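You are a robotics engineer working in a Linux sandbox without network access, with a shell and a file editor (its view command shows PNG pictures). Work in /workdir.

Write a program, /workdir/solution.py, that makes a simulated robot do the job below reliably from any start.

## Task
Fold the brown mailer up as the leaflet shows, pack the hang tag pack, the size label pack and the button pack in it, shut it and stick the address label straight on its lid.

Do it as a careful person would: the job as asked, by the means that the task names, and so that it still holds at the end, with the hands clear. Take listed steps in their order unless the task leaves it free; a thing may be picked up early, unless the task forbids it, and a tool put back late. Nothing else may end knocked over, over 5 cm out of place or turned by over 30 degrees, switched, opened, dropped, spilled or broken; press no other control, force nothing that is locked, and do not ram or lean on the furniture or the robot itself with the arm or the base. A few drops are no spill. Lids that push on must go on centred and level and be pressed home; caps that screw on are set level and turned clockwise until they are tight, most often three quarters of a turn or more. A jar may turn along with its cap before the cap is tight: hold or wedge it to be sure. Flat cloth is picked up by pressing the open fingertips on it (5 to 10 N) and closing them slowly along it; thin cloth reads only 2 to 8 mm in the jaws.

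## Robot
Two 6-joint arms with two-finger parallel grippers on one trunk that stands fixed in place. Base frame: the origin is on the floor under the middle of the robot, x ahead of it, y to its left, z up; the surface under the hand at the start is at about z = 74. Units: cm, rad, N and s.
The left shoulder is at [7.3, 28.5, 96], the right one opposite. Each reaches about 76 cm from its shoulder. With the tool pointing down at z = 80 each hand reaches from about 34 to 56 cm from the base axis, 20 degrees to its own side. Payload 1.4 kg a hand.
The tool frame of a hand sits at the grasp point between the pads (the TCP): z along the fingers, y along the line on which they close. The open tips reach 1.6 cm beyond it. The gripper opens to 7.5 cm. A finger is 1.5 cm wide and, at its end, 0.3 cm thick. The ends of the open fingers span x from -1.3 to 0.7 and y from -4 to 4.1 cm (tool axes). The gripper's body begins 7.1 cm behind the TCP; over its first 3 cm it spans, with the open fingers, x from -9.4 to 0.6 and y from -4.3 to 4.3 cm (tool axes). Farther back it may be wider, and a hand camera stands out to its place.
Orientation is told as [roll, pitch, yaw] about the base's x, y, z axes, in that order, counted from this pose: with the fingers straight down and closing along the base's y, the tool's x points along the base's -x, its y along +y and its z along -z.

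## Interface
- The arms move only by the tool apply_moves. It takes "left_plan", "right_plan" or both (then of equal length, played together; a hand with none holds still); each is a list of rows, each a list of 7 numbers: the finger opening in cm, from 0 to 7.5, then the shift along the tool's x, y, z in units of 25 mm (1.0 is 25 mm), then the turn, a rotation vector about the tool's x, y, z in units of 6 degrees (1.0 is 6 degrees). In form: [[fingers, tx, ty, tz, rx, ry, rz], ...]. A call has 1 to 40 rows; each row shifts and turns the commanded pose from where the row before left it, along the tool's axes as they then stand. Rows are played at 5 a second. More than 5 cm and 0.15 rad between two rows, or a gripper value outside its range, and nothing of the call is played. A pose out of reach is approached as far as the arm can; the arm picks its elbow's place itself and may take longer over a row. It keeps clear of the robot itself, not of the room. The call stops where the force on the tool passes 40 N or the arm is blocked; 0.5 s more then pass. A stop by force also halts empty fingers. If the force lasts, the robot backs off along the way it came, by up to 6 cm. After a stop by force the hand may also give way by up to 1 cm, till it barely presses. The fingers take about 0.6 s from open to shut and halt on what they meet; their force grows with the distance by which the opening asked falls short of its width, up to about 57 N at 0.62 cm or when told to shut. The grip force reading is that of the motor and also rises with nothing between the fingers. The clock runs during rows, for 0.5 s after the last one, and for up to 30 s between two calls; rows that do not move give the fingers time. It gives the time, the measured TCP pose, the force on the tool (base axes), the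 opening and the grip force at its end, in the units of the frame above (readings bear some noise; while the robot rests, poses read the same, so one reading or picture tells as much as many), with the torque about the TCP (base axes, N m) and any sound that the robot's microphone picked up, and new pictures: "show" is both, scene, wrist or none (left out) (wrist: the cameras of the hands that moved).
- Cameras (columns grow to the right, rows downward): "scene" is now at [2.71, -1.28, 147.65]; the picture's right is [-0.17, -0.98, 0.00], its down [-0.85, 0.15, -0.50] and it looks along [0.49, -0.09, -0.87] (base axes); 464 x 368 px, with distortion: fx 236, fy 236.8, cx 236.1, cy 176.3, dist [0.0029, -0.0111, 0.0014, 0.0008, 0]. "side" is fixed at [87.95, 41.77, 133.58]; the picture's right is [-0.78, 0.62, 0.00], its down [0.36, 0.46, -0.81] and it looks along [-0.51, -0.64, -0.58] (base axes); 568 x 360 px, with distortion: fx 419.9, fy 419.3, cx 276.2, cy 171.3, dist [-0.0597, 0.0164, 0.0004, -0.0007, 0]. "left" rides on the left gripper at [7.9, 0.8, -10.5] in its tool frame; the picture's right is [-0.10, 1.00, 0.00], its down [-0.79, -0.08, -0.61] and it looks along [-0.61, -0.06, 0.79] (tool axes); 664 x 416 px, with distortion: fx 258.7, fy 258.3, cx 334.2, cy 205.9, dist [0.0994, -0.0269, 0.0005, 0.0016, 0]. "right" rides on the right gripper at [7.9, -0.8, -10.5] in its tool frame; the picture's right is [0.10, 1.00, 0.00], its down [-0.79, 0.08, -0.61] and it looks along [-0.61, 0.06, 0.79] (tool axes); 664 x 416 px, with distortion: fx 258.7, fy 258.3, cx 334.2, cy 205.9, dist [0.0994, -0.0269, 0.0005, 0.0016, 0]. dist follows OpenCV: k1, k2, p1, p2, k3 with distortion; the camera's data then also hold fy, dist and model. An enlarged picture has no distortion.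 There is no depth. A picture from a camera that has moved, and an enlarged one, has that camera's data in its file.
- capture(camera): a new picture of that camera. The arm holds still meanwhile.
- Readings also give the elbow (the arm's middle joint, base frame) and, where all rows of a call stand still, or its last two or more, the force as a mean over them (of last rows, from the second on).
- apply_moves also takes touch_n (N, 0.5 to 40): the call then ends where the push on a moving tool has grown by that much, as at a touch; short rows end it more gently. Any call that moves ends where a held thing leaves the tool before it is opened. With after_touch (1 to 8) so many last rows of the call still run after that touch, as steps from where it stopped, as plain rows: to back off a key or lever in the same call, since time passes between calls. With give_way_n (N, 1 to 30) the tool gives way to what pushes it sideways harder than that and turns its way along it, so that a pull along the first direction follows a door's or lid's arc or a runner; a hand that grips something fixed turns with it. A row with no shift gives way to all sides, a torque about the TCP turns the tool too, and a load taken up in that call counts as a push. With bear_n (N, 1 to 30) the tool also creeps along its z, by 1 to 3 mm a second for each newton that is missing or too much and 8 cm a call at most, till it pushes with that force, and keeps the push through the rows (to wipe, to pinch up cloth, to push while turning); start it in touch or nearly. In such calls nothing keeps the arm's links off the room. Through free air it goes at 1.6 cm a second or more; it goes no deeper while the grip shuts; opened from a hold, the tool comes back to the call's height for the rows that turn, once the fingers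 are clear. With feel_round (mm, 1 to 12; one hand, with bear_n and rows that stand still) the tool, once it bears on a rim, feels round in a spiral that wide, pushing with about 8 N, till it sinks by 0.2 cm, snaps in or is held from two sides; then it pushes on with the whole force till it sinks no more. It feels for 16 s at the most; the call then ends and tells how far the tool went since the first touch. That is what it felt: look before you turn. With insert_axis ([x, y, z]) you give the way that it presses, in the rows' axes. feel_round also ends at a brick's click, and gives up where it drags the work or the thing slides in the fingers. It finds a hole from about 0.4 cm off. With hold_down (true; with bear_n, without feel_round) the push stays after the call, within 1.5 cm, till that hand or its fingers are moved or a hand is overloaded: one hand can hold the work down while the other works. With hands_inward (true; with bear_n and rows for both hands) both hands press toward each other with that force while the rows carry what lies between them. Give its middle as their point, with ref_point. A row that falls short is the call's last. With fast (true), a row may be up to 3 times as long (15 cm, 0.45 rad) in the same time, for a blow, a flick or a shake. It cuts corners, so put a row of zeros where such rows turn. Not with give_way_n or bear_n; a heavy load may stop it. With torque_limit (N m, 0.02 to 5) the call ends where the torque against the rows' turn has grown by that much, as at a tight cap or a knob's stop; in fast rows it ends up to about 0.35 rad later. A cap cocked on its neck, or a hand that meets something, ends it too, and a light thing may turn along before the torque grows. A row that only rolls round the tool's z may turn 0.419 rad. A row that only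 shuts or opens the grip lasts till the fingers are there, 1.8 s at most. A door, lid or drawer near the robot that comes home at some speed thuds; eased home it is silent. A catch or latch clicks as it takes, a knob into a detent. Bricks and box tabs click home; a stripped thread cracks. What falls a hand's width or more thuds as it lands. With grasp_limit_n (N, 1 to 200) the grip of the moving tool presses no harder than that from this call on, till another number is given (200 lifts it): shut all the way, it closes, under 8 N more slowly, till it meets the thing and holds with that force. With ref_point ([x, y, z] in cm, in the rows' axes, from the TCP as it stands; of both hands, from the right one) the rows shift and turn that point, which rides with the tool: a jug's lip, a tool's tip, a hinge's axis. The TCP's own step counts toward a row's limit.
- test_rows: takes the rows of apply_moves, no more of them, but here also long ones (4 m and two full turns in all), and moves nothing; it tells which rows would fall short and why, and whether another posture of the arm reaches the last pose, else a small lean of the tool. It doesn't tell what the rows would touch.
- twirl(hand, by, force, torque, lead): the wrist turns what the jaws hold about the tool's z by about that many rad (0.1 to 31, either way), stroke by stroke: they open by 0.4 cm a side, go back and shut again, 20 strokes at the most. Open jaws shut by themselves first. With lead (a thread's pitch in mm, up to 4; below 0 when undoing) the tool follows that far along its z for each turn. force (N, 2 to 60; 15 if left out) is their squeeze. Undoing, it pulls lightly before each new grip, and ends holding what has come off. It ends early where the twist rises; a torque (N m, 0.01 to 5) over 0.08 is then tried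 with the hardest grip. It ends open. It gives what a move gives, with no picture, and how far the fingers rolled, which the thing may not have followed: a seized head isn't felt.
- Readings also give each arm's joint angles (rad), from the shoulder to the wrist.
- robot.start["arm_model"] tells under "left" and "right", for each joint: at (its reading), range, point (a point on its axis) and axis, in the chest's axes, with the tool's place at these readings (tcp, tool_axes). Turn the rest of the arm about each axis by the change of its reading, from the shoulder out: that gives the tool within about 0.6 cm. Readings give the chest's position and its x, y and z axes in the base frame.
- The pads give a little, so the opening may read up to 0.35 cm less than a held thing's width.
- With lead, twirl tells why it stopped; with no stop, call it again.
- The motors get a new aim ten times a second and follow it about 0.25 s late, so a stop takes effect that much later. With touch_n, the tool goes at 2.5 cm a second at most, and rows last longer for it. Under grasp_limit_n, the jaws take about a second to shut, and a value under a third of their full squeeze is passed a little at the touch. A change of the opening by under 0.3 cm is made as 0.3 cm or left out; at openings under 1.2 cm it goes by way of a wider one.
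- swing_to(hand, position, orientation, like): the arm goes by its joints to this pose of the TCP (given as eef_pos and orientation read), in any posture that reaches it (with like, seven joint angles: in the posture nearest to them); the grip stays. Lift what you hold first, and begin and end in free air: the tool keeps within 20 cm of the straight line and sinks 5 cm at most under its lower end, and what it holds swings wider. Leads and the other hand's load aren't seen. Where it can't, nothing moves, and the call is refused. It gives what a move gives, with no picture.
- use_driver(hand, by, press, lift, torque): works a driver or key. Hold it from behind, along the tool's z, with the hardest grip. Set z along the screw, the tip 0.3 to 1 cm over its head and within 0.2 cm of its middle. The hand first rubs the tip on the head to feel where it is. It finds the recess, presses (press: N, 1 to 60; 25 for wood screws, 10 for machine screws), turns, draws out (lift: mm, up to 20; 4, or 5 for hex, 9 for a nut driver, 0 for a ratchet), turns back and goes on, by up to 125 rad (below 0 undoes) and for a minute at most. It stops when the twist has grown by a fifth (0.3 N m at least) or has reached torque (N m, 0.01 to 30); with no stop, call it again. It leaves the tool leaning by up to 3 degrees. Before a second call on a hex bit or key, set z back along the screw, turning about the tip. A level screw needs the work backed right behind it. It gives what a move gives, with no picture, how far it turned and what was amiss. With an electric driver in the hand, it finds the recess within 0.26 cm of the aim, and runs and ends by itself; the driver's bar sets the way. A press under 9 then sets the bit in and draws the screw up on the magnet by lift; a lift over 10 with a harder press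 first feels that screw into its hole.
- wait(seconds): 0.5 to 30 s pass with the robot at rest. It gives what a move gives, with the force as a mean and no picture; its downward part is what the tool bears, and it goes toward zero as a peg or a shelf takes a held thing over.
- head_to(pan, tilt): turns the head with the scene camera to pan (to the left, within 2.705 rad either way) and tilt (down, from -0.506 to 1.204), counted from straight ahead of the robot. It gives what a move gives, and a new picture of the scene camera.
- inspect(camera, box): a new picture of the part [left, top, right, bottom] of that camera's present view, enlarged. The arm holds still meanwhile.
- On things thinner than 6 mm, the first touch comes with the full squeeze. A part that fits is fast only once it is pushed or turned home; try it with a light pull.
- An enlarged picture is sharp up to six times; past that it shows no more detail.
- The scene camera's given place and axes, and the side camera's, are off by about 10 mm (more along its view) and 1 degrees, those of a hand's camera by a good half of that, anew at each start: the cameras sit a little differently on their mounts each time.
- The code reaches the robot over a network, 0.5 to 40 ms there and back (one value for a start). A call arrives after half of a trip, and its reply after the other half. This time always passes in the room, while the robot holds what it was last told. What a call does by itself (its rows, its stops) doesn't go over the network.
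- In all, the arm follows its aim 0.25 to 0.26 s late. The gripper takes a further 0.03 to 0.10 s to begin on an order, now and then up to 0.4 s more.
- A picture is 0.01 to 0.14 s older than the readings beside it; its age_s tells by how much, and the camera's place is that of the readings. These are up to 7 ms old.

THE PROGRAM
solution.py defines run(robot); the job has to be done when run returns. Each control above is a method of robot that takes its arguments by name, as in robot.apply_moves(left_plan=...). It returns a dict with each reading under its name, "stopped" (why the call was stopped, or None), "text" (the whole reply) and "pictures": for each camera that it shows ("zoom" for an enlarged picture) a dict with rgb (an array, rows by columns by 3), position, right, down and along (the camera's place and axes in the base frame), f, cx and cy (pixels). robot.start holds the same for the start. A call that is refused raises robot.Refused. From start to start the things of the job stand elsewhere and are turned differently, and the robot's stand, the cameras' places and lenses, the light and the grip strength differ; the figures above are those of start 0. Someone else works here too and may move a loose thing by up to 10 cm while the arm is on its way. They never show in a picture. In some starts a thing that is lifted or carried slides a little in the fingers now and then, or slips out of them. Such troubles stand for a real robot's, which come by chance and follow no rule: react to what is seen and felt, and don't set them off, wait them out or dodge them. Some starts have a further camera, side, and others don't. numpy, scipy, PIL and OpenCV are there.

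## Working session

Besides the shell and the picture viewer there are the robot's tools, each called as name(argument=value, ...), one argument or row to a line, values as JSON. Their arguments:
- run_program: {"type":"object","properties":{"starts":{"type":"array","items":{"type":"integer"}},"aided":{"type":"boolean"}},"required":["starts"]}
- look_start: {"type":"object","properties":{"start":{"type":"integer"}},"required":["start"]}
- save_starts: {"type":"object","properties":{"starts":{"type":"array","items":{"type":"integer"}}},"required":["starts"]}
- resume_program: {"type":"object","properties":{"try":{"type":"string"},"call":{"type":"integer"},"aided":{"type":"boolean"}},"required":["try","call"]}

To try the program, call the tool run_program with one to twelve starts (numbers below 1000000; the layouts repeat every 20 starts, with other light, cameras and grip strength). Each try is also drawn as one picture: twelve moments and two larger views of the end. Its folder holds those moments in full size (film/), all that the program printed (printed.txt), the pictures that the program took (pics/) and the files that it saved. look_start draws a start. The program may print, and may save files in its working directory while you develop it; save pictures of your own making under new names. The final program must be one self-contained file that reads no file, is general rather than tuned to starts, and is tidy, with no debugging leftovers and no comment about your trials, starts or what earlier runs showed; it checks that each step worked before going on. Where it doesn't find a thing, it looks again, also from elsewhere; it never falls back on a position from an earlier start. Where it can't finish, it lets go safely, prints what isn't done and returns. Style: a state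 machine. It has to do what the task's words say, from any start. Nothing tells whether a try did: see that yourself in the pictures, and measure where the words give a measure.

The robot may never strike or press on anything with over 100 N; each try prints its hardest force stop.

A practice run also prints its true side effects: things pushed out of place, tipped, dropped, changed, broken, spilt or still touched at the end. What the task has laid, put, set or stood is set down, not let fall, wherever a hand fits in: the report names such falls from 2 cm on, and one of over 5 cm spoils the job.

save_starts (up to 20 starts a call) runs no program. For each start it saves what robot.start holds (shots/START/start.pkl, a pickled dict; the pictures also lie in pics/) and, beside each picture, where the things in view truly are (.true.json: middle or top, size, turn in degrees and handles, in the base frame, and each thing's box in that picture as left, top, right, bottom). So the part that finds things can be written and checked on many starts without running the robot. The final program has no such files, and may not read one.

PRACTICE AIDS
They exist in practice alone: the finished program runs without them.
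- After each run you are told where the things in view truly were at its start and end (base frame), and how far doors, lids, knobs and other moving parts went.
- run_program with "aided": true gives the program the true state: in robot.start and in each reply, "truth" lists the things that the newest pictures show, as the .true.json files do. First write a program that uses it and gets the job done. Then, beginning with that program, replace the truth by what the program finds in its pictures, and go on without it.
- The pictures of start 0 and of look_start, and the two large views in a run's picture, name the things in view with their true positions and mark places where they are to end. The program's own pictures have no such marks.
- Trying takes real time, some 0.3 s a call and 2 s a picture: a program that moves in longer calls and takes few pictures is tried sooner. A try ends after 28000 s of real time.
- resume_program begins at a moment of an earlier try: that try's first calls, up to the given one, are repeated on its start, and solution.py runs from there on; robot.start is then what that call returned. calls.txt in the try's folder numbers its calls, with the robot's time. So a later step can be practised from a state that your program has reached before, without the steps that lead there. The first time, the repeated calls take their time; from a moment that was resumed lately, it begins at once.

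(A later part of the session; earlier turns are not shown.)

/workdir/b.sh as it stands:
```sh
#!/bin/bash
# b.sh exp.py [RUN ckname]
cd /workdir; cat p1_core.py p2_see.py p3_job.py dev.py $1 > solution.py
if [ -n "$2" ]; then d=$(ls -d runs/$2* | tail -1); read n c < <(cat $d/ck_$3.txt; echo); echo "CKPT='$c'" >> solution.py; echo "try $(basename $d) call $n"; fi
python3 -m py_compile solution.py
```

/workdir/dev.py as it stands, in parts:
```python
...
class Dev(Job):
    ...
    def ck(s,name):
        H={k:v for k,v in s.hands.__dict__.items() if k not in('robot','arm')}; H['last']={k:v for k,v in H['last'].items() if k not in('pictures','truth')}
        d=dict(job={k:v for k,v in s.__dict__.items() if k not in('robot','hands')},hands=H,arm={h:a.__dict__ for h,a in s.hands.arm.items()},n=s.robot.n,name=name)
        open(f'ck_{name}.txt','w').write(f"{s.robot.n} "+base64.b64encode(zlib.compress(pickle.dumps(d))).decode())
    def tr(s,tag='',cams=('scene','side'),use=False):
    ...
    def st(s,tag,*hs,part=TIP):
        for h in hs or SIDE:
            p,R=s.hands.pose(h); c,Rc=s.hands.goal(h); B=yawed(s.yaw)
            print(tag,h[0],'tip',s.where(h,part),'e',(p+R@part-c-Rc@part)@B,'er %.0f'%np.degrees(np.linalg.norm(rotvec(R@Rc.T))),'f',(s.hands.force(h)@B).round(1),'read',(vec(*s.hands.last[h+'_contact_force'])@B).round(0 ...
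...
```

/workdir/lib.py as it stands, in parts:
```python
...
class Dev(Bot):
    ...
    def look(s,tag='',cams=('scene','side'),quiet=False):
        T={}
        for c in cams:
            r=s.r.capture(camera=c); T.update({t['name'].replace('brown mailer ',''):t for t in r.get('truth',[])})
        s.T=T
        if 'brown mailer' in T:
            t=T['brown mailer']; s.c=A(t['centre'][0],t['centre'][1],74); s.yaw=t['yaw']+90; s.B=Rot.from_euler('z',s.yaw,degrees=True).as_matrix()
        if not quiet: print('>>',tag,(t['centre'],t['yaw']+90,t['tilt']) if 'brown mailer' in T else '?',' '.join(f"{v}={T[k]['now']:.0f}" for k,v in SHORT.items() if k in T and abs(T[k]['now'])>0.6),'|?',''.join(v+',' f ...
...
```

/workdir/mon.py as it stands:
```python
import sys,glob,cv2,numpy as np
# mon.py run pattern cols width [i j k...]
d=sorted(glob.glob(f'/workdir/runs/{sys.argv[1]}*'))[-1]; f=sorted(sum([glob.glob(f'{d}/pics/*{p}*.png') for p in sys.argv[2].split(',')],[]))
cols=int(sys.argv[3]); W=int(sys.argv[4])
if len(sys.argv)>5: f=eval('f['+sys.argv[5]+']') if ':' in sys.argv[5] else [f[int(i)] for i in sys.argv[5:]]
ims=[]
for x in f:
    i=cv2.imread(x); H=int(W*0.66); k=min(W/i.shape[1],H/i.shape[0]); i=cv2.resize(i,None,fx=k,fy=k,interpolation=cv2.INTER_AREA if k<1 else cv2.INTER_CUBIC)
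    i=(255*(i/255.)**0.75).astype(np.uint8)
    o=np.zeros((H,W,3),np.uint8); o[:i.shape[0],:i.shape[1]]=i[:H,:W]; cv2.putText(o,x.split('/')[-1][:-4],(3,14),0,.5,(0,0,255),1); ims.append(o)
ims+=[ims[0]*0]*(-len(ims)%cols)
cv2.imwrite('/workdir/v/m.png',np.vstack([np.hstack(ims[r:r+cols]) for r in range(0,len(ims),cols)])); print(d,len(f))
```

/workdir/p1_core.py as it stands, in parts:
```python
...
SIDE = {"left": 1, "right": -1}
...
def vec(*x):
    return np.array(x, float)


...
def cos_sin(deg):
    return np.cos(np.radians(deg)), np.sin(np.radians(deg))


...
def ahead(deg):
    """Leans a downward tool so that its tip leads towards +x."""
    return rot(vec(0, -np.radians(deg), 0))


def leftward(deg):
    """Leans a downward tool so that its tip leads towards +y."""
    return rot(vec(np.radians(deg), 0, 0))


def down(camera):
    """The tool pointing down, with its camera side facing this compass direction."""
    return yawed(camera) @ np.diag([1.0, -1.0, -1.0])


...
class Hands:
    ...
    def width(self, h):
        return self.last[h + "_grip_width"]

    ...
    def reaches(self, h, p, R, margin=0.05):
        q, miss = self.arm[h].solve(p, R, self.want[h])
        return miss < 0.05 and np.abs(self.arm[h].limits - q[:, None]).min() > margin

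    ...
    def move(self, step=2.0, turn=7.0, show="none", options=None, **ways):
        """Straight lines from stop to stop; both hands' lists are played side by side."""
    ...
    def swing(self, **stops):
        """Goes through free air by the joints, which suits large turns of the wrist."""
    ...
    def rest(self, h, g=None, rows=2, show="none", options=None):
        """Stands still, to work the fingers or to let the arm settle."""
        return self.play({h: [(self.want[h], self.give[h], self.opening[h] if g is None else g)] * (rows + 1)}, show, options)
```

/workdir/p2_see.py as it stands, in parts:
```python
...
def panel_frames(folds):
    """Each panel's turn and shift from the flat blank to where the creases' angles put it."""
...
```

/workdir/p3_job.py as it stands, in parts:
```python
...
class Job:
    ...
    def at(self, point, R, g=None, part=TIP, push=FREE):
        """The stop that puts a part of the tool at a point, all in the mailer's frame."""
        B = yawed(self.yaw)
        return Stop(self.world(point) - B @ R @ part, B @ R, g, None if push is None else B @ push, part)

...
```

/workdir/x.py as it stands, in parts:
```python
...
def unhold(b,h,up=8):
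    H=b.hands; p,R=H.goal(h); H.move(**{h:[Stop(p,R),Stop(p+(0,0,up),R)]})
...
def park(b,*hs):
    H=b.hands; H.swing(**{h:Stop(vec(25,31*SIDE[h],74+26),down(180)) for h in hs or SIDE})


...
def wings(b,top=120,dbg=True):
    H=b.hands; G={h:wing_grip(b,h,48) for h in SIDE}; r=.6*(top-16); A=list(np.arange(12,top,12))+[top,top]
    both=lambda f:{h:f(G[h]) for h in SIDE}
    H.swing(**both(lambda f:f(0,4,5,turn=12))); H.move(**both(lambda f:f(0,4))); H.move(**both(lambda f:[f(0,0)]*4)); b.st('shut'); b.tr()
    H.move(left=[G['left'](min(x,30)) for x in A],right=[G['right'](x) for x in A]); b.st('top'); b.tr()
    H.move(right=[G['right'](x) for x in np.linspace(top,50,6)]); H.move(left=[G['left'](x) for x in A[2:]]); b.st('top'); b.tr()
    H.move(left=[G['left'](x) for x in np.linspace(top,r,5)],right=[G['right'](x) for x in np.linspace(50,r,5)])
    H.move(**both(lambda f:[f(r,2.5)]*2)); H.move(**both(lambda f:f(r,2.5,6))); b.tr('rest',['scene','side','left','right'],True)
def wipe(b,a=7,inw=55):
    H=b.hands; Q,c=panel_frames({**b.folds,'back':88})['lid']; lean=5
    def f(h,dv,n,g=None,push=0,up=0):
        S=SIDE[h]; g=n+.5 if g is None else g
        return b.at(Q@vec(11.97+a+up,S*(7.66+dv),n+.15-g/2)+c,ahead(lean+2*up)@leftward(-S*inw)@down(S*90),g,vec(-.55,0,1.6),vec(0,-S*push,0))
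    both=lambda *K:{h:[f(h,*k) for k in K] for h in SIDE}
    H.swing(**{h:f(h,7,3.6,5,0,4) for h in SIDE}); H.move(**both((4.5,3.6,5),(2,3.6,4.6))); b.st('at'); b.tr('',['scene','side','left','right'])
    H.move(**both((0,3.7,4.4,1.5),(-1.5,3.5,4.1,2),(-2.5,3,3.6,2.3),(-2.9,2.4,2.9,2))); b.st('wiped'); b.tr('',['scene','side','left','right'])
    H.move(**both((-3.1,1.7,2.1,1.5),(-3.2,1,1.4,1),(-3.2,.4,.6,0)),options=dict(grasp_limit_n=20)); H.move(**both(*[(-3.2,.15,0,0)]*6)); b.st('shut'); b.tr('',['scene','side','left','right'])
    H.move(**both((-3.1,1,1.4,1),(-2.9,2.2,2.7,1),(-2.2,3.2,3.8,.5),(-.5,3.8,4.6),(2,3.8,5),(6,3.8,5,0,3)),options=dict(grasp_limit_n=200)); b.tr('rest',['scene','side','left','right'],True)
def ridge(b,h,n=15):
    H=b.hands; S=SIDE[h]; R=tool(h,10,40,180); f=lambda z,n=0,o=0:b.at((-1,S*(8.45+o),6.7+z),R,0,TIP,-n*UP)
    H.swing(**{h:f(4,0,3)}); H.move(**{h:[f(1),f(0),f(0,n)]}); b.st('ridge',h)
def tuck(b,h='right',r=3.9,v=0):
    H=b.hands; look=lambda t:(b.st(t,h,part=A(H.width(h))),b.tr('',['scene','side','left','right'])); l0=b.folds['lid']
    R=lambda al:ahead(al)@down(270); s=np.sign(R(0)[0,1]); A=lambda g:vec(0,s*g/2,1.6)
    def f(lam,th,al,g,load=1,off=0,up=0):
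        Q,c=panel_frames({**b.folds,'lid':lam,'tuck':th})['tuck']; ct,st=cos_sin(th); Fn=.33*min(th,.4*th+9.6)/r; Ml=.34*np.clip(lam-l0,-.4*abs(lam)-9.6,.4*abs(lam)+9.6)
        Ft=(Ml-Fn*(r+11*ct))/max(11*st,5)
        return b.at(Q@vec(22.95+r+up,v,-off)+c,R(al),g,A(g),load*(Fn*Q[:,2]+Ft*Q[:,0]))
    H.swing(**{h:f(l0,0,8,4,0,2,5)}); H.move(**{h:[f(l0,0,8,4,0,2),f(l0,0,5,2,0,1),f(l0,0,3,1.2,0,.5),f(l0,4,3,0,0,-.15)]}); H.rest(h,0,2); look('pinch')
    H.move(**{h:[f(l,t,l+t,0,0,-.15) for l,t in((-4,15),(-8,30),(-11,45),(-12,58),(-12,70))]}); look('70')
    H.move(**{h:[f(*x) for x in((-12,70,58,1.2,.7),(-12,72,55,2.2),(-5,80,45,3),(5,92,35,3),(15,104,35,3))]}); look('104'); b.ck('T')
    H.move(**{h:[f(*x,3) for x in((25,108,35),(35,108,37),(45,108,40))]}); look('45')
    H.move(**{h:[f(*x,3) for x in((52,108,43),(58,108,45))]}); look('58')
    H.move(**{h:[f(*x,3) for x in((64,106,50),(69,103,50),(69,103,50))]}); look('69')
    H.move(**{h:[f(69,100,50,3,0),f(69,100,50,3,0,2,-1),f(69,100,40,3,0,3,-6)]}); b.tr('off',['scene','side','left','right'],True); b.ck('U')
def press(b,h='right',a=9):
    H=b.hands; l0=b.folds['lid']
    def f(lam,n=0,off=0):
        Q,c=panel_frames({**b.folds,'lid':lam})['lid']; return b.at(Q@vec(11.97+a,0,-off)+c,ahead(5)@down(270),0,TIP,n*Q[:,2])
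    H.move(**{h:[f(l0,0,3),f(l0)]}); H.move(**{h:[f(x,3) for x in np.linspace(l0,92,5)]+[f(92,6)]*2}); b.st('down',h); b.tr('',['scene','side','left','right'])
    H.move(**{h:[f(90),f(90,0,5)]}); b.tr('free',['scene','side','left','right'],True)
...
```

resume_program(
  try="080_start9",
  call=707,
  aided=true,
)

```text
start 9: the program ran to its end; ended at 886 s after 34 calls; force stops 0; side effects: none; picture: runs/081_start9/film.png
truly, at the start (base frame, cm): brown mailer middle [39.2, 0.7, 74.1], turned -84.0 degrees; hang tag pack middle [48.7, -31.8, 74.8], turned 155.0 degrees; brown mailer inside top [39.6, 0.7, 74.3], turned -84.0 degrees; size label pack middle [55.3, -17.5, 74.8], turned -117.0 degrees; button pack middle [30.2, -20.9, 74.8], turned -93.0 degrees; address label middle [50.1, 25.4, 81.5], turned -56.0 degrees; brown mailer left front ear middle [29.4, 10.7, 74.1], turned to -0.0 degrees (shut 90.0, open 0.0); brown mailer left outer wall middle [37.9, 12.6, 74.1], turned to -0.0 degrees (shut 90.0, open 0.0); brown mailer left wall top middle [37.5, 16.1, 74.1], turned to 0.0 degrees (shut 90.0, open 0.0); brown mailer right inner wall middle [41.2, -18.1, 74.1], turned to 0.0 degrees (shut 90.0, open 0.0); brown mailer front wall middle [30.4, -0.2, 74.1], turned to 0.0 degrees (shut 90.0, open 0.0); brown mailer left inner wall middle [37.1, 19.5, 74.1], turned to 0.0 degrees (shut 90.0, open 0.0); brown mailer right front ear middle [31.7, -11.2, 74.1], turned to -0.0 degrees (shut 90.0, open 0.0); brown mailer right wall top middle [40.8, -14.7, 74.1], turned to 0.0 degrees (shut 90.0, open 0.0); brown mailer right outer wall middle [40.4, -11.2, 74.1], turned to -0.0 degrees (shut 90.0, open 0.0); brown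 mailer left back ear middle [46.6, 12.5, 74.1], turned to 0.0 degrees (shut 90.0, open 0.0)
truly, at the end (base frame, cm): brown mailer middle [32.9, -22.6, 74.1], turned -126.0 degrees; hang tag pack middle [33.3, -21.9, 75.1], turned -127.0 degrees; brown mailer inside top [33.2, -22.8, 74.3], turned -126.0 degrees; size label pack middle [33.4, -22.2, 76.8], turned -127.0 degrees; button pack middle [33.5, -22.1, 78.5], turned -126.0 degrees; address label middle [50.1, 25.4, 81.5], turned -56.0 degrees; brown mailer left front ear middle [35.3, -13.8, 77.2], turned to 89.5 degrees (shut 90.0, open 0.0); brown mailer left outer wall middle [38.1, -15.4, 77.3], turned to 89.7 degrees (shut 90.0, open 0.0); brown mailer left inner wall middle [37.7, -16.0, 77.5], turned to 100.0 degrees (shut 90.0, open 0.0); brown mailer left wall top middle [37.9, -15.7, 80.5], turned to 79.2 degrees (shut 90.0, open 0.0); brown mailer right lid wing middle [31.1, -30.3, 85.9], turned to 99.7 degrees (shut 90.0, open 0.0); brown mailer tuck flap middle [37.1, -25.6, 94.2], turned to 0.4 degrees (shut 90.0, open 0.0); brown mailer right wall top middle [27.9, -29.5, 80.5], turned to 86.1 degrees (shut 90.0, open 0.0); brown mailer left lid wing middle [39.8, -18.3, 85.9], turned to 94.2 degrees (shut 90.0, open 0.0); brown mailer front wall middle [28.3, -19.2, 77.3], turned to 89.4 degrees (shut 90.0, open 0.0); brown mailer lid middle [37.3, -25.8, 85.9], turned to 1.1 degrees (shut 90.0, open 0.0)
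truly, parts that move: brown mailer left front ear turns from 90 (shut) to 0 (open) degrees: -0 at the start, -0 to 89.5 on the way, 89.5 at the end; brown mailer left outer wall turns from 90 (shut) to 0 (open) degrees: -0 at the start, -0 to 89.7 on the way, 89.7 at the end; brown mailer left wall top turns from 90 (shut) to 0 (open) degrees: 0 at the start, 0 to 79.4 on the way, 79.2 at the end; brown mailer right inner wall turns from 90 (shut) to 0 (open) degrees: 0 at the start, 0 to 93.2 on the way, 93.2 at the end; brown mailer front wall turns from 90 (shut) to 0 (open) degrees: 0 at the start, 0 to 89.4 on the way, 89.4 at the end; brown mailer left inner wall turns from 90 (shut) to 0 (open) degrees: 0 at the start, 0 to 100 on the way, 100 at the end; brown mailer right front ear turns from 90 (shut) to 0 (open) degrees: -0 at the start, -0 to 89.5 on the way, 89.5 at the end; brown mailer right wall top turns from 90 (shut) to 0 (open) degrees: 0 at the start, 0 to 86.3 on the way, 86.1 at the end
at l tip [ 4.92 10.15 13.05] e [-0.07  0.18 -0.  ] er 0 f [ 0.  -0.6 -0.5] read [-0.  0.  0.] g 4.61
at r tip [  4.98 -10.04  12.96] e [-0.02 -0.06 -0.09] er 0 f [ 0.2 -0.1 -0.1] read [ 3. -2.  0.] g 4.61
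>>  ([40.4, -5.1, 74.1], 6.0, 0) rbe=90 lo=90 lt=79 li=100 ro=90 rt=86 ri=93 lw=62 rw=62
wiped l tip [ 5.82  6.46 13.17] e [0.47 1.38 0.14] er 2 f [ 1.7 -9.  -3.7] read [-1.  8.  4.] g 2.91
wiped r tip [ 5.44 -6.37 13.12] e [ 0.1  -1.29  0.08] er 2 f [ 1.5  5.2 -2.8] read [ 3. -8.  0.] g 2.94
>>  ([40.9, -5.6, 74.4], 4.0, 2) lo=90 lt=79 li=100 ro=90 rt=86 ri=93 tk=1 lw=110 rw=133
   STOP 721 stopped in row 3 (left hand): the held thing left the tool; the commanded pose is now the measured one
   STOP 722 stopped in row 1 (right hand): the held thing left the tool; the commanded pose is now the measured one
shut l tip [ 7.03  6.18 12.8 ] e [ 0.89  1.41 -0.19] er 3 f [ 0.1 -5.2 -1.7] read [-0.  6.  1.] g 0.29
shut r tip [ 6.46 -6.25 12.94] e [ 0.31 -1.47 -0.05] er 2 f [ 0.7  3.7 -1.7] read [-2. -4.  2.] g 0.58
>>  ([42.4, -5.9, 74.1], 4.0, 0) rbe=90 lo=90 lt=79 li=100 ro=90 rt=86 ri=93 lid=5 lw=172 rw=172
>> rest ([44.5, -14.4, 75.0], 10.0, 8) F=89 B=90 rfe=90 rbe=90 lt=79 ro=90 rt=86 ri=93 lw=95 rw=121
ridge l tip [-3.97 13.69  0.23] e [-2.97  5.24 -6.47] er 14 f [-0.4  0.1 -3.4] read [0. 1. 3.] g 0.0
>>  ([32.9, -22.6, 74.1], -36.0, 0) F=89 lfe=90 lo=90 lt=79 li=100 rt=86 lid=1 lw=94 rw=100
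```

```bash
cd /workdir; python3 mon.py 081 side,left,right 3 560 -15:-3
```

```text
/workdir/runs/081_start9 11
```

View /workdir/v/m.png

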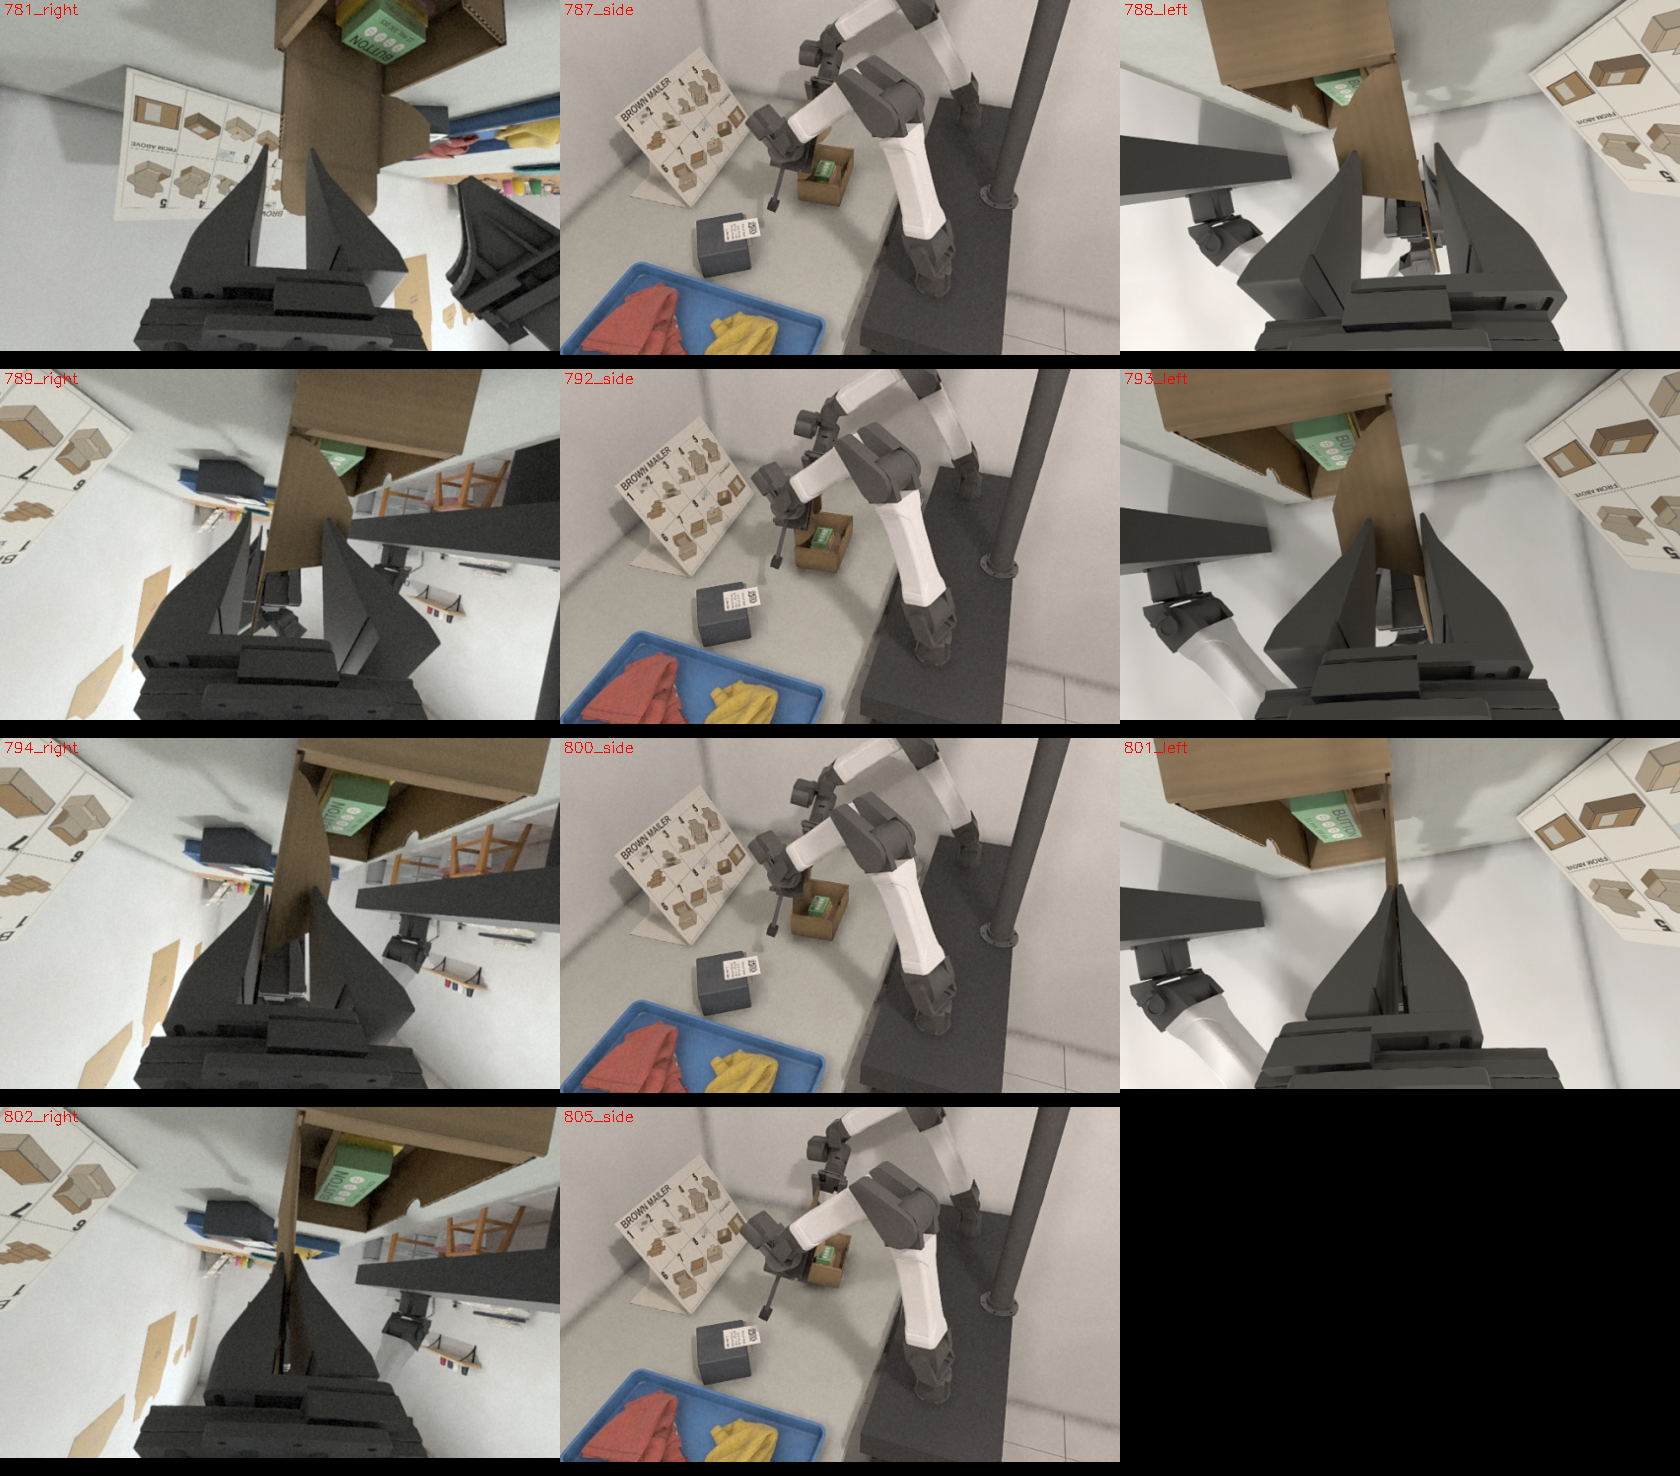

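```bash
cd /workdir; python3 - <<'E'
s=open('xl.py').read()
i=s.index('def wipe(b'); j=s.index('def ridge(b')
s=s[:i]+'''def wipe(b,a=7,inw=55,w=4.2,dbg=True):
    H=b.hands; Q,c=panel_frames({**b.folds,'back':88})['lid']; r=min(b.folds['left wing'],b.folds['right wing']); look=lambda t:(b.st(t),b.tr('',['scene','side','left','right'] if dbg else ['scene']))
    def f(h,phi,slack,load=1,out=0,up=0,w=w):
        S=SIDE[h]; cp,sp=cos_sin(phi); n=w*sp-.15*cp; g=max(0,min(7.5,n+.15+slack)) if slack>-1 else 0; F=.22*np.clip(phi-r,0,.4*phi+9.6)/w
        return b.at(Q@vec(11.97+a+up,S*(7.66+w*cp+.15*sp+out),n+.15-max(g,.6)/2)+c,ahead(5+2*up)@leftward(-S*inw)@down(S*90),g,vec(-.55,0,1.6),vec(0,-S*load*F*sp,0))
    both=lambda *K:{h:[f(h,*k) for k in K] for h in SIDE}
    H.swing(**{h:f(h,r,2.5,0,5,4) for h in SIDE}); H.move(**both((r,2.5,0,2.5),(r,2.5,0))); look('at')
    H.move(**both((75,2.3),(90,2),(105,1.8),(118,1.5),(130,1.1),(140,.7))); look('wiped')
    H.move(**both((150,.3,.7),(160,0,.3),(170,-2,0)),options=dict(grasp_limit_n=15)); H.move(**both(*[(172,-2,0)]*6)); look('shut')
    H.move(**both((164,.3,0),(152,.6,.3),(138,.9,.3),(125,1.2,0,0,0,5),(115,1.2,0,1,0,6.6)),options=dict(grasp_limit_n=200)); look('open'); H.move(**both((90,1.2,0,3,0,6.2),(90,1.2,0,6,3,6.2))); b.tr('rest',['scene','side','left','right'],True)
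'''+s[j:]
open('xl.py','w').write(s)
E
cat > x1.py <<'E'
def run(robot):
    b=Dev(robot); H=b.hands
    wipe(b,dbg=False); b.ck('V'); park(b); b.tr('',use=True); ridge(b,'left'); b.tr('',use=True); b.ck('H'); tuck(b); press(b); unhold(b,'left'); park(b); b.tr('',use=True); b.ck('S')
E
cat xl.py x1.py > x.py; ./b.sh x.py 080 W
```

```text
try 080_start9 call 707
```

resume_program(
  try="080_start9",
  call=707,
  aided=true,
)

```text
start 9: the program crashed; ended at 883 s after 27 calls; force stops 0; side effects: parcel left side is still touched; parcel left roll is still touched; picture: runs/082_start9/film.png
truly, at the start (base frame, cm): brown mailer middle [39.2, 0.7, 74.1], turned -84.0 degrees; hang tag pack middle [48.7, -31.8, 74.8], turned 155.0 degrees; brown mailer inside top [39.6, 0.7, 74.3], turned -84.0 degrees; size label pack middle [55.3, -17.5, 74.8], turned -117.0 degrees; button pack middle [30.2, -20.9, 74.8], turned -93.0 degrees; address label middle [50.1, 25.4, 81.5], turned -56.0 degrees; brown mailer left front ear middle [29.4, 10.7, 74.1], turned to -0.0 degrees (shut 90.0, open 0.0); brown mailer left outer wall middle [37.9, 12.6, 74.1], turned to -0.0 degrees (shut 90.0, open 0.0); brown mailer left wall top middle [37.5, 16.1, 74.1], turned to 0.0 degrees (shut 90.0, open 0.0); brown mailer right inner wall middle [41.2, -18.1, 74.1], turned to 0.0 degrees (shut 90.0, open 0.0); brown mailer front wall middle [30.4, -0.2, 74.1], turned to 0.0 degrees (shut 90.0, open 0.0); brown mailer left inner wall middle [37.1, 19.5, 74.1], turned to 0.0 degrees (shut 90.0, open 0.0); brown mailer right front ear middle [31.7, -11.2, 74.1], turned to -0.0 degrees (shut 90.0, open 0.0); brown mailer right wall top middle [40.8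, -14.7, 74.1], turned to 0.0 degrees (shut 90.0, open 0.0); brown mailer right outer wall middle [40.4, -11.2, 74.1], turned to -0.0 degrees (shut 90.0, open 0.0); brown mailer left back ear middle [46.6, 12.5, 74.1], turned to 0.0 degrees (shut 90.0, open 0.0)
truly, at the end (base frame, cm): brown mailer middle [41.6, -4.7, 74.1], turned -84.0 degrees; hang tag pack middle [41.8, -4.2, 75.1], turned -84.0 degrees; brown mailer inside top [42.0, -4.7, 74.3], turned -84.0 degrees; size label pack middle [42.0, -4.4, 76.8], turned -85.0 degrees; button pack middle [41.9, -4.3, 78.5], turned -84.0 degrees; address label middle [50.1, 25.4, 81.5], turned -56.0 degrees; brown mailer left wall top middle [40.7, 3.7, 80.5], turned to 79.1 degrees (shut 90.0, open 0.0); brown mailer left outer wall middle [40.7, 4.1, 77.3], turned to 89.7 degrees (shut 90.0, open 0.0); brown mailer left inner wall middle [40.8, 3.4, 77.5], turned to 100.1 degrees (shut 90.0, open 0.0); brown mailer left lid wing middle [44.1, 3.2, 86.0], turned to 90.3 degrees (shut 90.0, open 0.0); brown mailer front wall middle [35.9, -5.3, 77.3], turned to 89.4 degrees (shut 90.0, open 0.0); brown mailer lid middle [47.2, -4.2, 85.9], turned to -0.5 degrees (shut 90.0, open 0.0); brown mailer back wall middle [47.2, -4.2, 77.3], turned to 90.4 degrees (shut 90.0, open 0.0); brown mailer tuck flap middle [47.1, -4.2, 94.2], turned to 0.7 degrees (shut 90.0, open 0.0); brown mailer right wall top middle [42.4, -13.2, 80.5], turned to 86.1 degrees (shut 90.0, open 0.0); brown mailer right lid wing middle [45.6, -12.0, 86.0], turned to 91.5 degrees (shut 90.0, open 0.0)
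truly, parts that move: brown mailer left front ear turns from 90 (shut) to 0 (open) degrees: -0 at the start, -0 to 89.5 on the way, 89.5 at the end; brown mailer left outer wall turns from 90 (shut) to 0 (open) degrees: -0 at the start, -0 to 89.7 on the way, 89.7 at the end; brown mailer left wall top turns from 90 (shut) to 0 (open) degrees: 0 at the start, 0 to 79.4 on the way, 79.1 at the end; brown mailer right inner wall turns from 90 (shut) to 0 (open) degrees: 0 at the start, 0 to 93.2 on the way, 93.2 at the end; brown mailer front wall turns from 90 (shut) to 0 (open) degrees: 0 at the start, 0 to 89.4 on the way, 89.4 at the end; brown mailer left inner wall turns from 90 (shut) to 0 (open) degrees: 0 at the start, 0 to 100.1 on the way, 100.1 at the end; brown mailer right front ear turns from 90 (shut) to 0 (open) degrees: -0 at the start, -0 to 89.5 on the way, 89.5 at the end; brown mailer right wall top turns from 90 (shut) to 0 (open) degrees: 0 at the start, 0 to 86.3 on the way, 86.1 at the end
 lw=61 rw=62
wiped l tip [ 4.89  4.84 13.2 ] e [-0.42 -0.02  0.16] er 1 f [ 0.9 -3.1 -1.1] read [-1.  3.  1.] g 3.71
wiped r tip [ 5.25 -4.52 13.1 ] e [-0.06  0.33  0.06] er 1 f [ 0.4  1.3 -0.3] read [-2. -1. -1.] g 3.46
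>>  ([41.4, -4.9, 74.2], 7.0, 0) rbe=90 lt=79 li=100 ro=90 rt=86 ri=93 lid=2 lw=135 rw=138
shut l tip [ 5.93  4.17 13.02] e [0.07 0.33 0.01] er 0 f [ 0.2 -1.2 -0.8] read [-1.  3.  1.] g 0.77
shut r tip [ 5.89 -4.2  13.11] e [ 0.03 -0.36  0.1 ] er 1 f [ 0.2  1.1 -0.7] read [ 1. -1.  1.] g 0.7
>>  ([41.5, -4.8, 74.1], 6.0, 0) B=90 rbe=90 lt=79 li=100 rt=86 ri=93 lid=5 lw=172 rw=172
open l tip [ 3.96  6.35 12.85] e [ 0.01  0.03 -0.26] er 0 f [-0.2  0.6  0.9] read [ 2. -1. -0.] g 7.39
open r tip [ 4.05 -6.33 12.89] e [ 0.1  -0.   -0.22] er 0 f [-0.1 -0.4  0.6] read [-1. -1. -1.] g 7.36
>>  ([41.6, -4.7, 74.1], 6.0, 0) rbe=90 lo=90 lt=79 li=100 rt=86 ri=93 tk=1 lw=91 rw=92
>> rest ([41.6, -4.7, 74.1], 6.0, 0) rbe=90 lo=90 lt=79 li=100 ro=90 rt=86 ri=93 tk=1 lw=90 rw=92
>>  ([41.6, -4.7, 74.1], 6.0, 0) rfe=90 lt=79 ro=90 rt=86 ri=93 tk=1 lw=90 rw=92
ridge l tip [-1.21  8.85  6.25] e [-0.21  0.4  -0.45] er 1 f [ -0.   -0.3 -14.5] read [ 1.  1. 15.] g 0.0
>>  ([41.6, -4.7, 74.1], 6.0, 0) F=89 B=90 lfe=90 lo=90 lt=79 li=100 rt=86 tk=1 lw=90
Traceback (most recent call last):
  File "solution.py", line 1005, in run
    wipe(b,dbg=False); b.ck('V'); park(b); b.tr('',use=True); ridge(b,'left'); b.tr('',use=True); b.ck('H'); tuck(b); press(b); unhold(b,'left'); park(b); b.tr('',use=True); b.ck('S')
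                                                                                                             ~~~~^^^
  File "solution.py", line 990, in tuck
    H.swing(**{h:f(l0,0,8,4,0,2,5)}); H.move(**{h:[f(l0,0,8,4,0,2),f(l0,0,5,2,0,1),f(l0,0,3,1.2,0,.5),f(l0,4,3,0,0,-.15)]}); H.rest(h,0,2); look('pinch')
    ~~~~~~~^^^^^^^^^^^^^^^^^^^^^^^^^
  File "solution.py", line 252, in swing
    tracks[h] = [(self.want[h], self.give[h], g), (self.solve(h, p, R, self.want[h]), np.zeros(6), g)]
                                                   ~~~~~~~~~~^^^^^^^^^^^^^^^^^^^^^^^
  File "solution.py", line 226, in solve
    raise Trouble(f"the {h} hand does not reach {np.round(p, 1)}")
<run_path>.Trouble: the right hand does not reach [ 48.1  -2.5 101.6]
```

```bash
cd /workdir; python3 - <<'E'
s=open('xl.py').read()
i=s.index("    H.swing(**{h:f(l0,0,8,4,0,2,5)})"); j=s.index("    H.move(**{h:[f(*x) for x in((-12,70,58,1.2,.7)")
s=s[:i]+'''    H.swing(**{h:f(l0,0,35,4,0,2,4)}); H.move(**{h:[f(l0,0,30,4,0,1.8),f(l0,8,28,2.5,0,.6),f(l0,16,26,1.2,0,.2),f(l0,25,25,0,0,-.15)]}); H.rest(h,0,2); look('pinch')
    H.move(**{h:[f(l,t,l+t,0,0,-.15) for l,t in((-5,36),(-9,47),(-12,58),(-12,70))]}); look('70')
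'''+s[j:]
open('xl.py','w').write(s)
E
cat > x1.py <<'E'
def run(robot):
    b=Dev(robot); H=b.hands
    tuck(b); press(b); unhold(b,'left'); park(b); b.tr('',use=True); b.ck('S')
E
cat xl.py x1.py > x.py; ./b.sh x.py 082 H
```

```text
try 082_start9 call 734
```

resume_program(
  try="082_start9",
  call=734,
  aided=true,
)

```text
start 9: the program ran to its end; ended at 912 s after 55 calls; force stops 0; side effects: parcel flap is still touched; parcel right side is still touched; picture: runs/083_start9/film.png
truly, at the start (base frame, cm): brown mailer middle [39.2, 0.7, 74.1], turned -84.0 degrees; hang tag pack middle [48.7, -31.8, 74.8], turned 155.0 degrees; brown mailer inside top [39.6, 0.7, 74.3], turned -84.0 degrees; size label pack middle [55.3, -17.5, 74.8], turned -117.0 degrees; button pack middle [30.2, -20.9, 74.8], turned -93.0 degrees; address label middle [50.1, 25.4, 81.5], turned -56.0 degrees; brown mailer left front ear middle [29.4, 10.7, 74.1], turned to -0.0 degrees (shut 90.0, open 0.0); brown mailer left outer wall middle [37.9, 12.6, 74.1], turned to -0.0 degrees (shut 90.0, open 0.0); brown mailer left wall top middle [37.5, 16.1, 74.1], turned to 0.0 degrees (shut 90.0, open 0.0); brown mailer right inner wall middle [41.2, -18.1, 74.1], turned to 0.0 degrees (shut 90.0, open 0.0); brown mailer front wall middle [30.4, -0.2, 74.1], turned to 0.0 degrees (shut 90.0, open 0.0); brown mailer left inner wall middle [37.1, 19.5, 74.1], turned to 0.0 degrees (shut 90.0, open 0.0); brown mailer right front ear middle [31.7, -11.2, 74.1], turned to -0.0 degrees (shut 90.0, open 0.0); brown mailer right wall top middle [40.8, -14.7, 74.1], turned to 0.0 degrees (shut 90.0, open 0.0); brown mailer right outer wall middle [40.4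, -11.2, 74.1], turned to -0.0 degrees (shut 90.0, open 0.0); brown mailer left back ear middle [46.6, 12.5, 74.1], turned to 0.0 degrees (shut 90.0, open 0.0)
truly, at the end (base frame, cm): brown mailer middle [25.2, -33.7, 80.3], turned 180.0 degrees; hang tag pack middle [25.7, -33.5, 81.3], turned 179.0 degrees; brown mailer inside top [25.1, -34.1, 80.6], turned 180.0 degrees; size label pack middle [25.5, -33.2, 83.0], turned 179.0 degrees; button pack middle [25.7, -32.8, 84.6], turned -180.0 degrees; address label middle [50.1, 25.4, 81.5], turned -56.0 degrees; brown mailer tuck flap middle [24.6, -32.3, 100.0], turned to -30.5 degrees (shut 90.0, open 0.0); brown mailer lid middle [24.8, -35.1, 92.5], turned to 17.9 degrees (shut 90.0, open 0.0); brown mailer right lid wing middle [17.2, -33.0, 91.1], turned to 91.3 degrees (shut 90.0, open 0.0); brown mailer left lid wing middle [32.6, -33.1, 91.5], turned to 90.1 degrees (shut 90.0, open 0.0); brown mailer right wall top middle [16.5, -32.2, 86.3], turned to 85.2 degrees (shut 90.0, open 0.0); brown mailer left wall top middle [33.5, -32.3, 86.8], turned to 78.0 degrees (shut 90.0, open 0.0); brown mailer back wall middle [25.0, -38.5, 84.7], turned to 89.5 degrees (shut 90.0, open 0.0); brown mailer right inner wall middle [16.9, -32.9, 83.3], turned to 94.2 degrees (shut 90.0, open 0.0); brown mailer left inner wall middle [33.2, -33.0, 83.8], turned to 101.2 degrees (shut 90.0, open 0.0); brown mailer front wall middle [25.1, -27.5, 82.1], turned to 89.4 degrees (shut 90.0, open 0.0)
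truly, parts that move: brown mailer left front ear turns from 90 (shut) to 0 (open) degrees: -0 at the start, -0 to 89.6 on the way, 89.5 at the end; brown mailer left outer wall turns from 90 (shut) to 0 (open) degrees: -0 at the start, -0 to 90 on the way, 89.7 at the end; brown mailer left wall top turns from 90 (shut) to 0 (open) degrees: 0 at the start, 0 to 79.4 on the way, 78 at the end; brown mailer right inner wall turns from 90 (shut) to 0 (open) degrees: 0 at the start, 0 to 94.2 on the way, 94.2 at the end; brown mailer front wall turns from 90 (shut) to 0 (open) degrees: 0 at the start, 0 to 89.5 on the way, 89.4 at the end; brown mailer left inner wall turns from 90 (shut) to 0 (open) degrees: 0 at the start, 0 to 101.2 on the way, 101.2 at the end; brown mailer right front ear turns from 90 (shut) to 0 (open) degrees: -0 at the start, -0 to -0 on the way, -0 at the end; brown mailer right wall top turns from 90 (shut) to 0 (open) degrees: 0 at the start, 0 to 86.3 on the way, 85.2 at the end
pinch r tip [ 3.66  0.21 20.75] e [-0.44  0.21 -0.26] er 1 f [ 1.1 -0.5  0.2] read [-2.  0.  0.] g 0.22
>>  ([41.7, -4.7, 74.2], 7.0, 0) F=89 B=90 lfe=90 lbe=90 lo=90 lt=79 li=100 rt=86 lid=5 tk=18 lw=90 rw=92
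70 r tip [ 4.53  0.37 19.42] e [-0.04  0.37  0.08] er 1 f [ 1.2 -0.6  0.2] read [-1.  1.  1.] g 0.22
>>  ([41.7, -4.7, 74.2], 7.0, 0) F=90 lfe=90 lbe=90 lo=90 lt=79 li=100 lid=-5 tk=65 lw=90 rw=92
104 r tip [ 0.64  0.18 16.33] e [1.38 0.18 1.06] er 3 f [-2.3  0.2 -3.5] read [1. 2. 4.] g 3.04
>>  ([41.7, -4.7, 74.1], 7.0, 0) F=90 B=91 lfe=90 lbe=90 lo=90 lt=79 li=100 lid=26 tk=32 lw=90 rw=91
45 r tip [-2.9   0.03 12.7 ] e [1.16 0.03 1.95] er 4 f [ 3.5  0.6 -6.8] read [-3.  1.  6.] g 3.04
>>  ([41.7, -4.7, 74.1], 7.0, 0) F=90 B=90 lfe=90 lo=90 lt=79 li=100 rt=86 ri=94 lid=55 tk=21 lw=90 rw=91
58 r tip [-4.21  0.11  9.65] e [0.56 0.1  1.18] er 2 f [ 5.3  0.3 -5.2] read [-5.  0.  5.] g 3.04
>>  ([41.7, -4.7, 74.1], 7.0, 0) F=90 lo=90 lt=79 li=100 ro=90 rt=86 ri=94 lid=76 tk=5 lw=90 rw=91
69 r tip [-3.98  0.38  8.14] e [1.34 0.37 1.68] er 4 f [-0.4 -0.1 -2.3] read [-0.  0.  2.] g 2.98
>>  ([42.7, -4.7, 74.1], 5.0, 0) F=90 lo=90 lt=78 li=101 ro=90 rt=85 ri=94 lid=82 tk=2 lw=90 rw=91
>> off ([38.0, -5.2, 74.1], 7.0, 0) F=90 B=91 lo=90 lt=78 li=101 ro=90 ri=94 lid=55 tk=15 lw=90 rw=91
down r tip [-3.07 -0.06  6.72] e [ 0.38 -0.06  0.62] er 1 f [ 0.8  0.2 -8.7] read [1. 1. 9.] g 0.22
>>  ([40.4, -5.0, 74.1], 8.0, 0) F=89 B=91 lfe=90 lo=90 lt=78 li=101 ro=90 rt=85 ri=94 lid=92 tk=-86 lw=90 rw=91
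>> free ([39.9, -5.1, 74.1], 7.0, 0) F=89 lfe=90 lo=90 lt=78 li=101 rt=85 ri=94 lid=66 tk=-60 lw=90 rw=91
>>  ([25.2, -33.7, 80.3], 270.0, 13) F=89 B=90 lt=78 li=101 rt=85 ri=94 lid=18 tk=-30 lw=90 rw=91
```

```bash
cd /workdir; python3 mon.py 083 side,right 4 480 -17:-9
```

```text
/workdir/runs/083_start9 8
```

View /workdir/v/m.png

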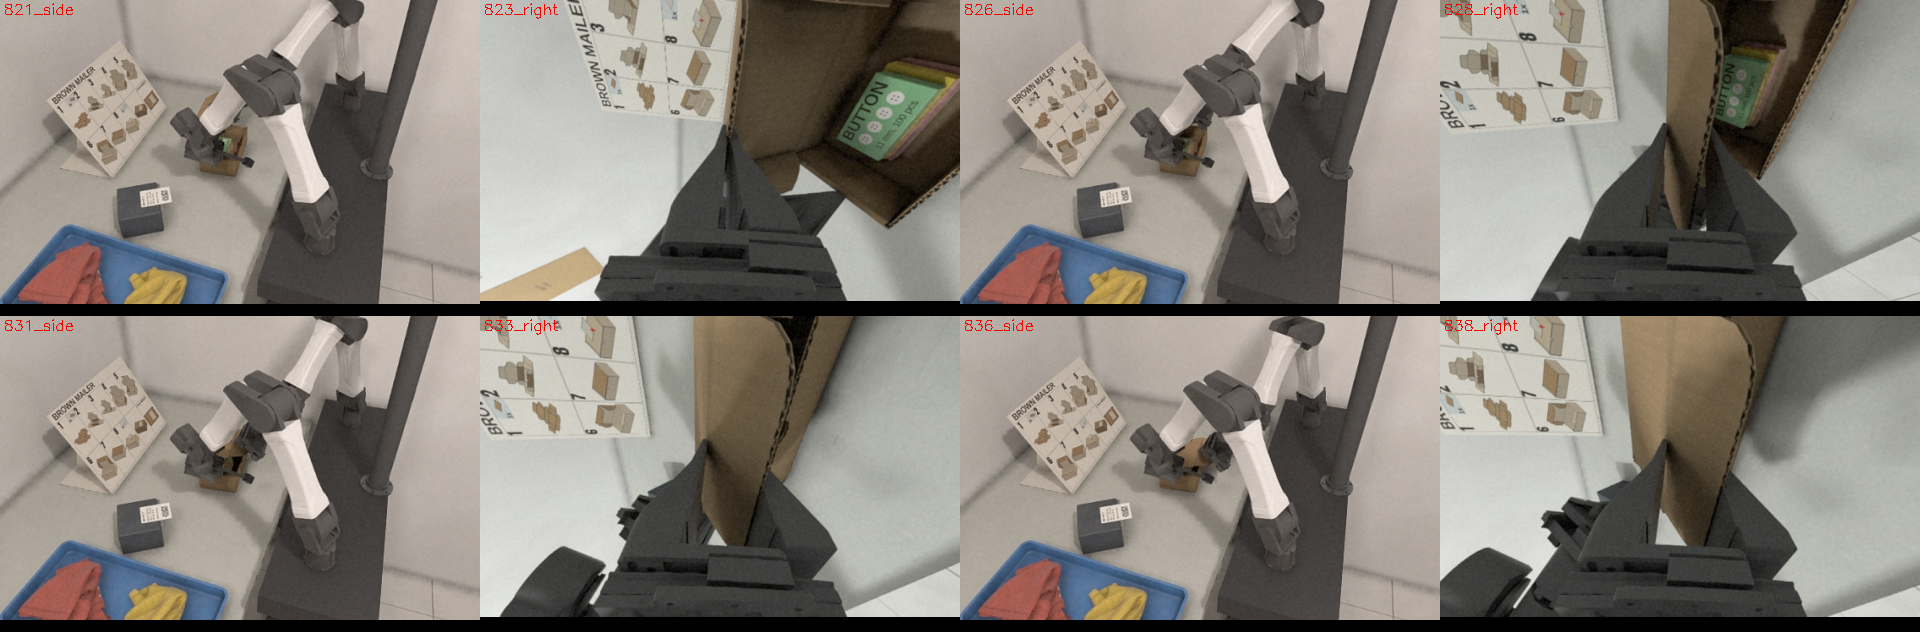

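```bash
cd /workdir
python3 - <<'E'
s=open('xl.py').read()
i=s.index('def tuck(b'); j=s.index('def press(b')
s=s[:i]+'''def on_tuck(b,r,v=0):
    l0=b.folds['lid']; t0=b.folds['tuck']; R=lambda al:ahead(al)@down(270); s=np.sign(R(0)[0,1]); A=lambda g:vec(0,s*g/2,1.6)
    def f(lam,th,al,g,load=1,off=0,up=0):
        Q,c=panel_frames({**b.folds,'lid':lam,'tuck':th})['tuck']; ct,st=cos_sin(th); Fn=.33*np.clip(th-t0,0,.4*th+9.6)/r; Ml=.34*np.clip(lam-l0,-.4*abs(lam)-9.6,.4*abs(lam)+9.6)
        Ft=(Ml-Fn*(r+11*ct))/max(11*st,5)
        return b.at(Q@vec(22.95+r+up,v,-off)+c,R(al),g,A(g),load*(Fn*Q[:,2]+Ft*Q[:,0]))
    return f,A
def pretuck(b,h='right'):
    H=b.hands; look=lambda t:(b.st(t,h,part=A(H.width(h))),b.tr('',['scene','side'])); l0=b.folds['lid']; f,A=on_tuck(b,3.9)
    top=85
    while not H.reaches(h,*f(-15,top,top-15,0,0)[:2],.06): top-=3
    H.swing(**{h:f(l0,0,35,4,0,2,4)}); H.move(**{h:[f(l0,0,30,4,0,1.8),f(l0,8,28,2.5,0,.6),f(l0,16,26,1.2,0,.2),f(l0,25,25,0,0,-.15)]}); H.rest(h,0,2)
    H.move(**{h:[f(l,t,l+t,0,0,-.15) for l,t in((-5,36),(-9,47),(-13,58),(-15,top),(-15,top))]}); look('top %d'%top)
    H.move(**{h:[f(l,t,l+t,0,0,-.15) for l,t in((-9,55),(-3,45),(0,36))]}); H.move(**{h:[f(0,36,36,4,0,1.85)]*2}); H.move(**{h:f(0,36,36,4,0,1.85,3)}); b.tr('rest',['scene','side',h],True)
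def tuck(b,h='right',r=4.1,g=4.2):
    H=b.hands; look=lambda t:(b.st(t,h,part=A(H.width(h))),b.tr('',['scene','side','right'])); l0,t0=b.folds['lid'],b.folds['tuck']; f,A=on_tuck(b,r)
    H.move(**{h:[f(l0,t0,30,g,0,1.5,2.5),f(l0,t0,28,g,0,1.2),f(l0,t0,26,g,0)]}); look('at')
    H.move(**{h:[f(l,t0+t,25,g) for l,t in((15,5),(30,7),(44,10))]}); look('44')
    H.move(**{h:[f(l,max(t,t0+12),a,g) for l,t,a in((48,55,25),(50,68,27),(50,80,30))]}); look('80')
    H.move(**{h:[f(*x,g) for x in((50,92,34),(50,102,38),(52,108,40))]}); look('108'); b.ck('T')
    H.move(**{h:[f(*x,g) for x in((58,108,43),(64,106,46),(69,103,48),(69,103,48))]}); look('69')
    H.move(**{h:[f(69,100,48,g,0),f(69,100,48,g,0,2,-1),f(69,100,40,g,0,6,-5)]}); b.tr('off',['scene','side','left','right'],True); b.ck('U')
'''+s[j:]
open('xl.py','w').write(s)
E
cat > x1.py <<'E'
def run(robot):
    b=Dev(robot); H=b.hands
    pretuck(b); b.ck('Q'); tuck(b)
    if b.folds['tuck']>90: press(b); unhold(b,'left'); park(b); b.tr('',use=True); b.ck('S')
E
cat xl.py x1.py > x.py; ./b.sh x.py 082 H
```

```text
try 082_start9 call 734
```

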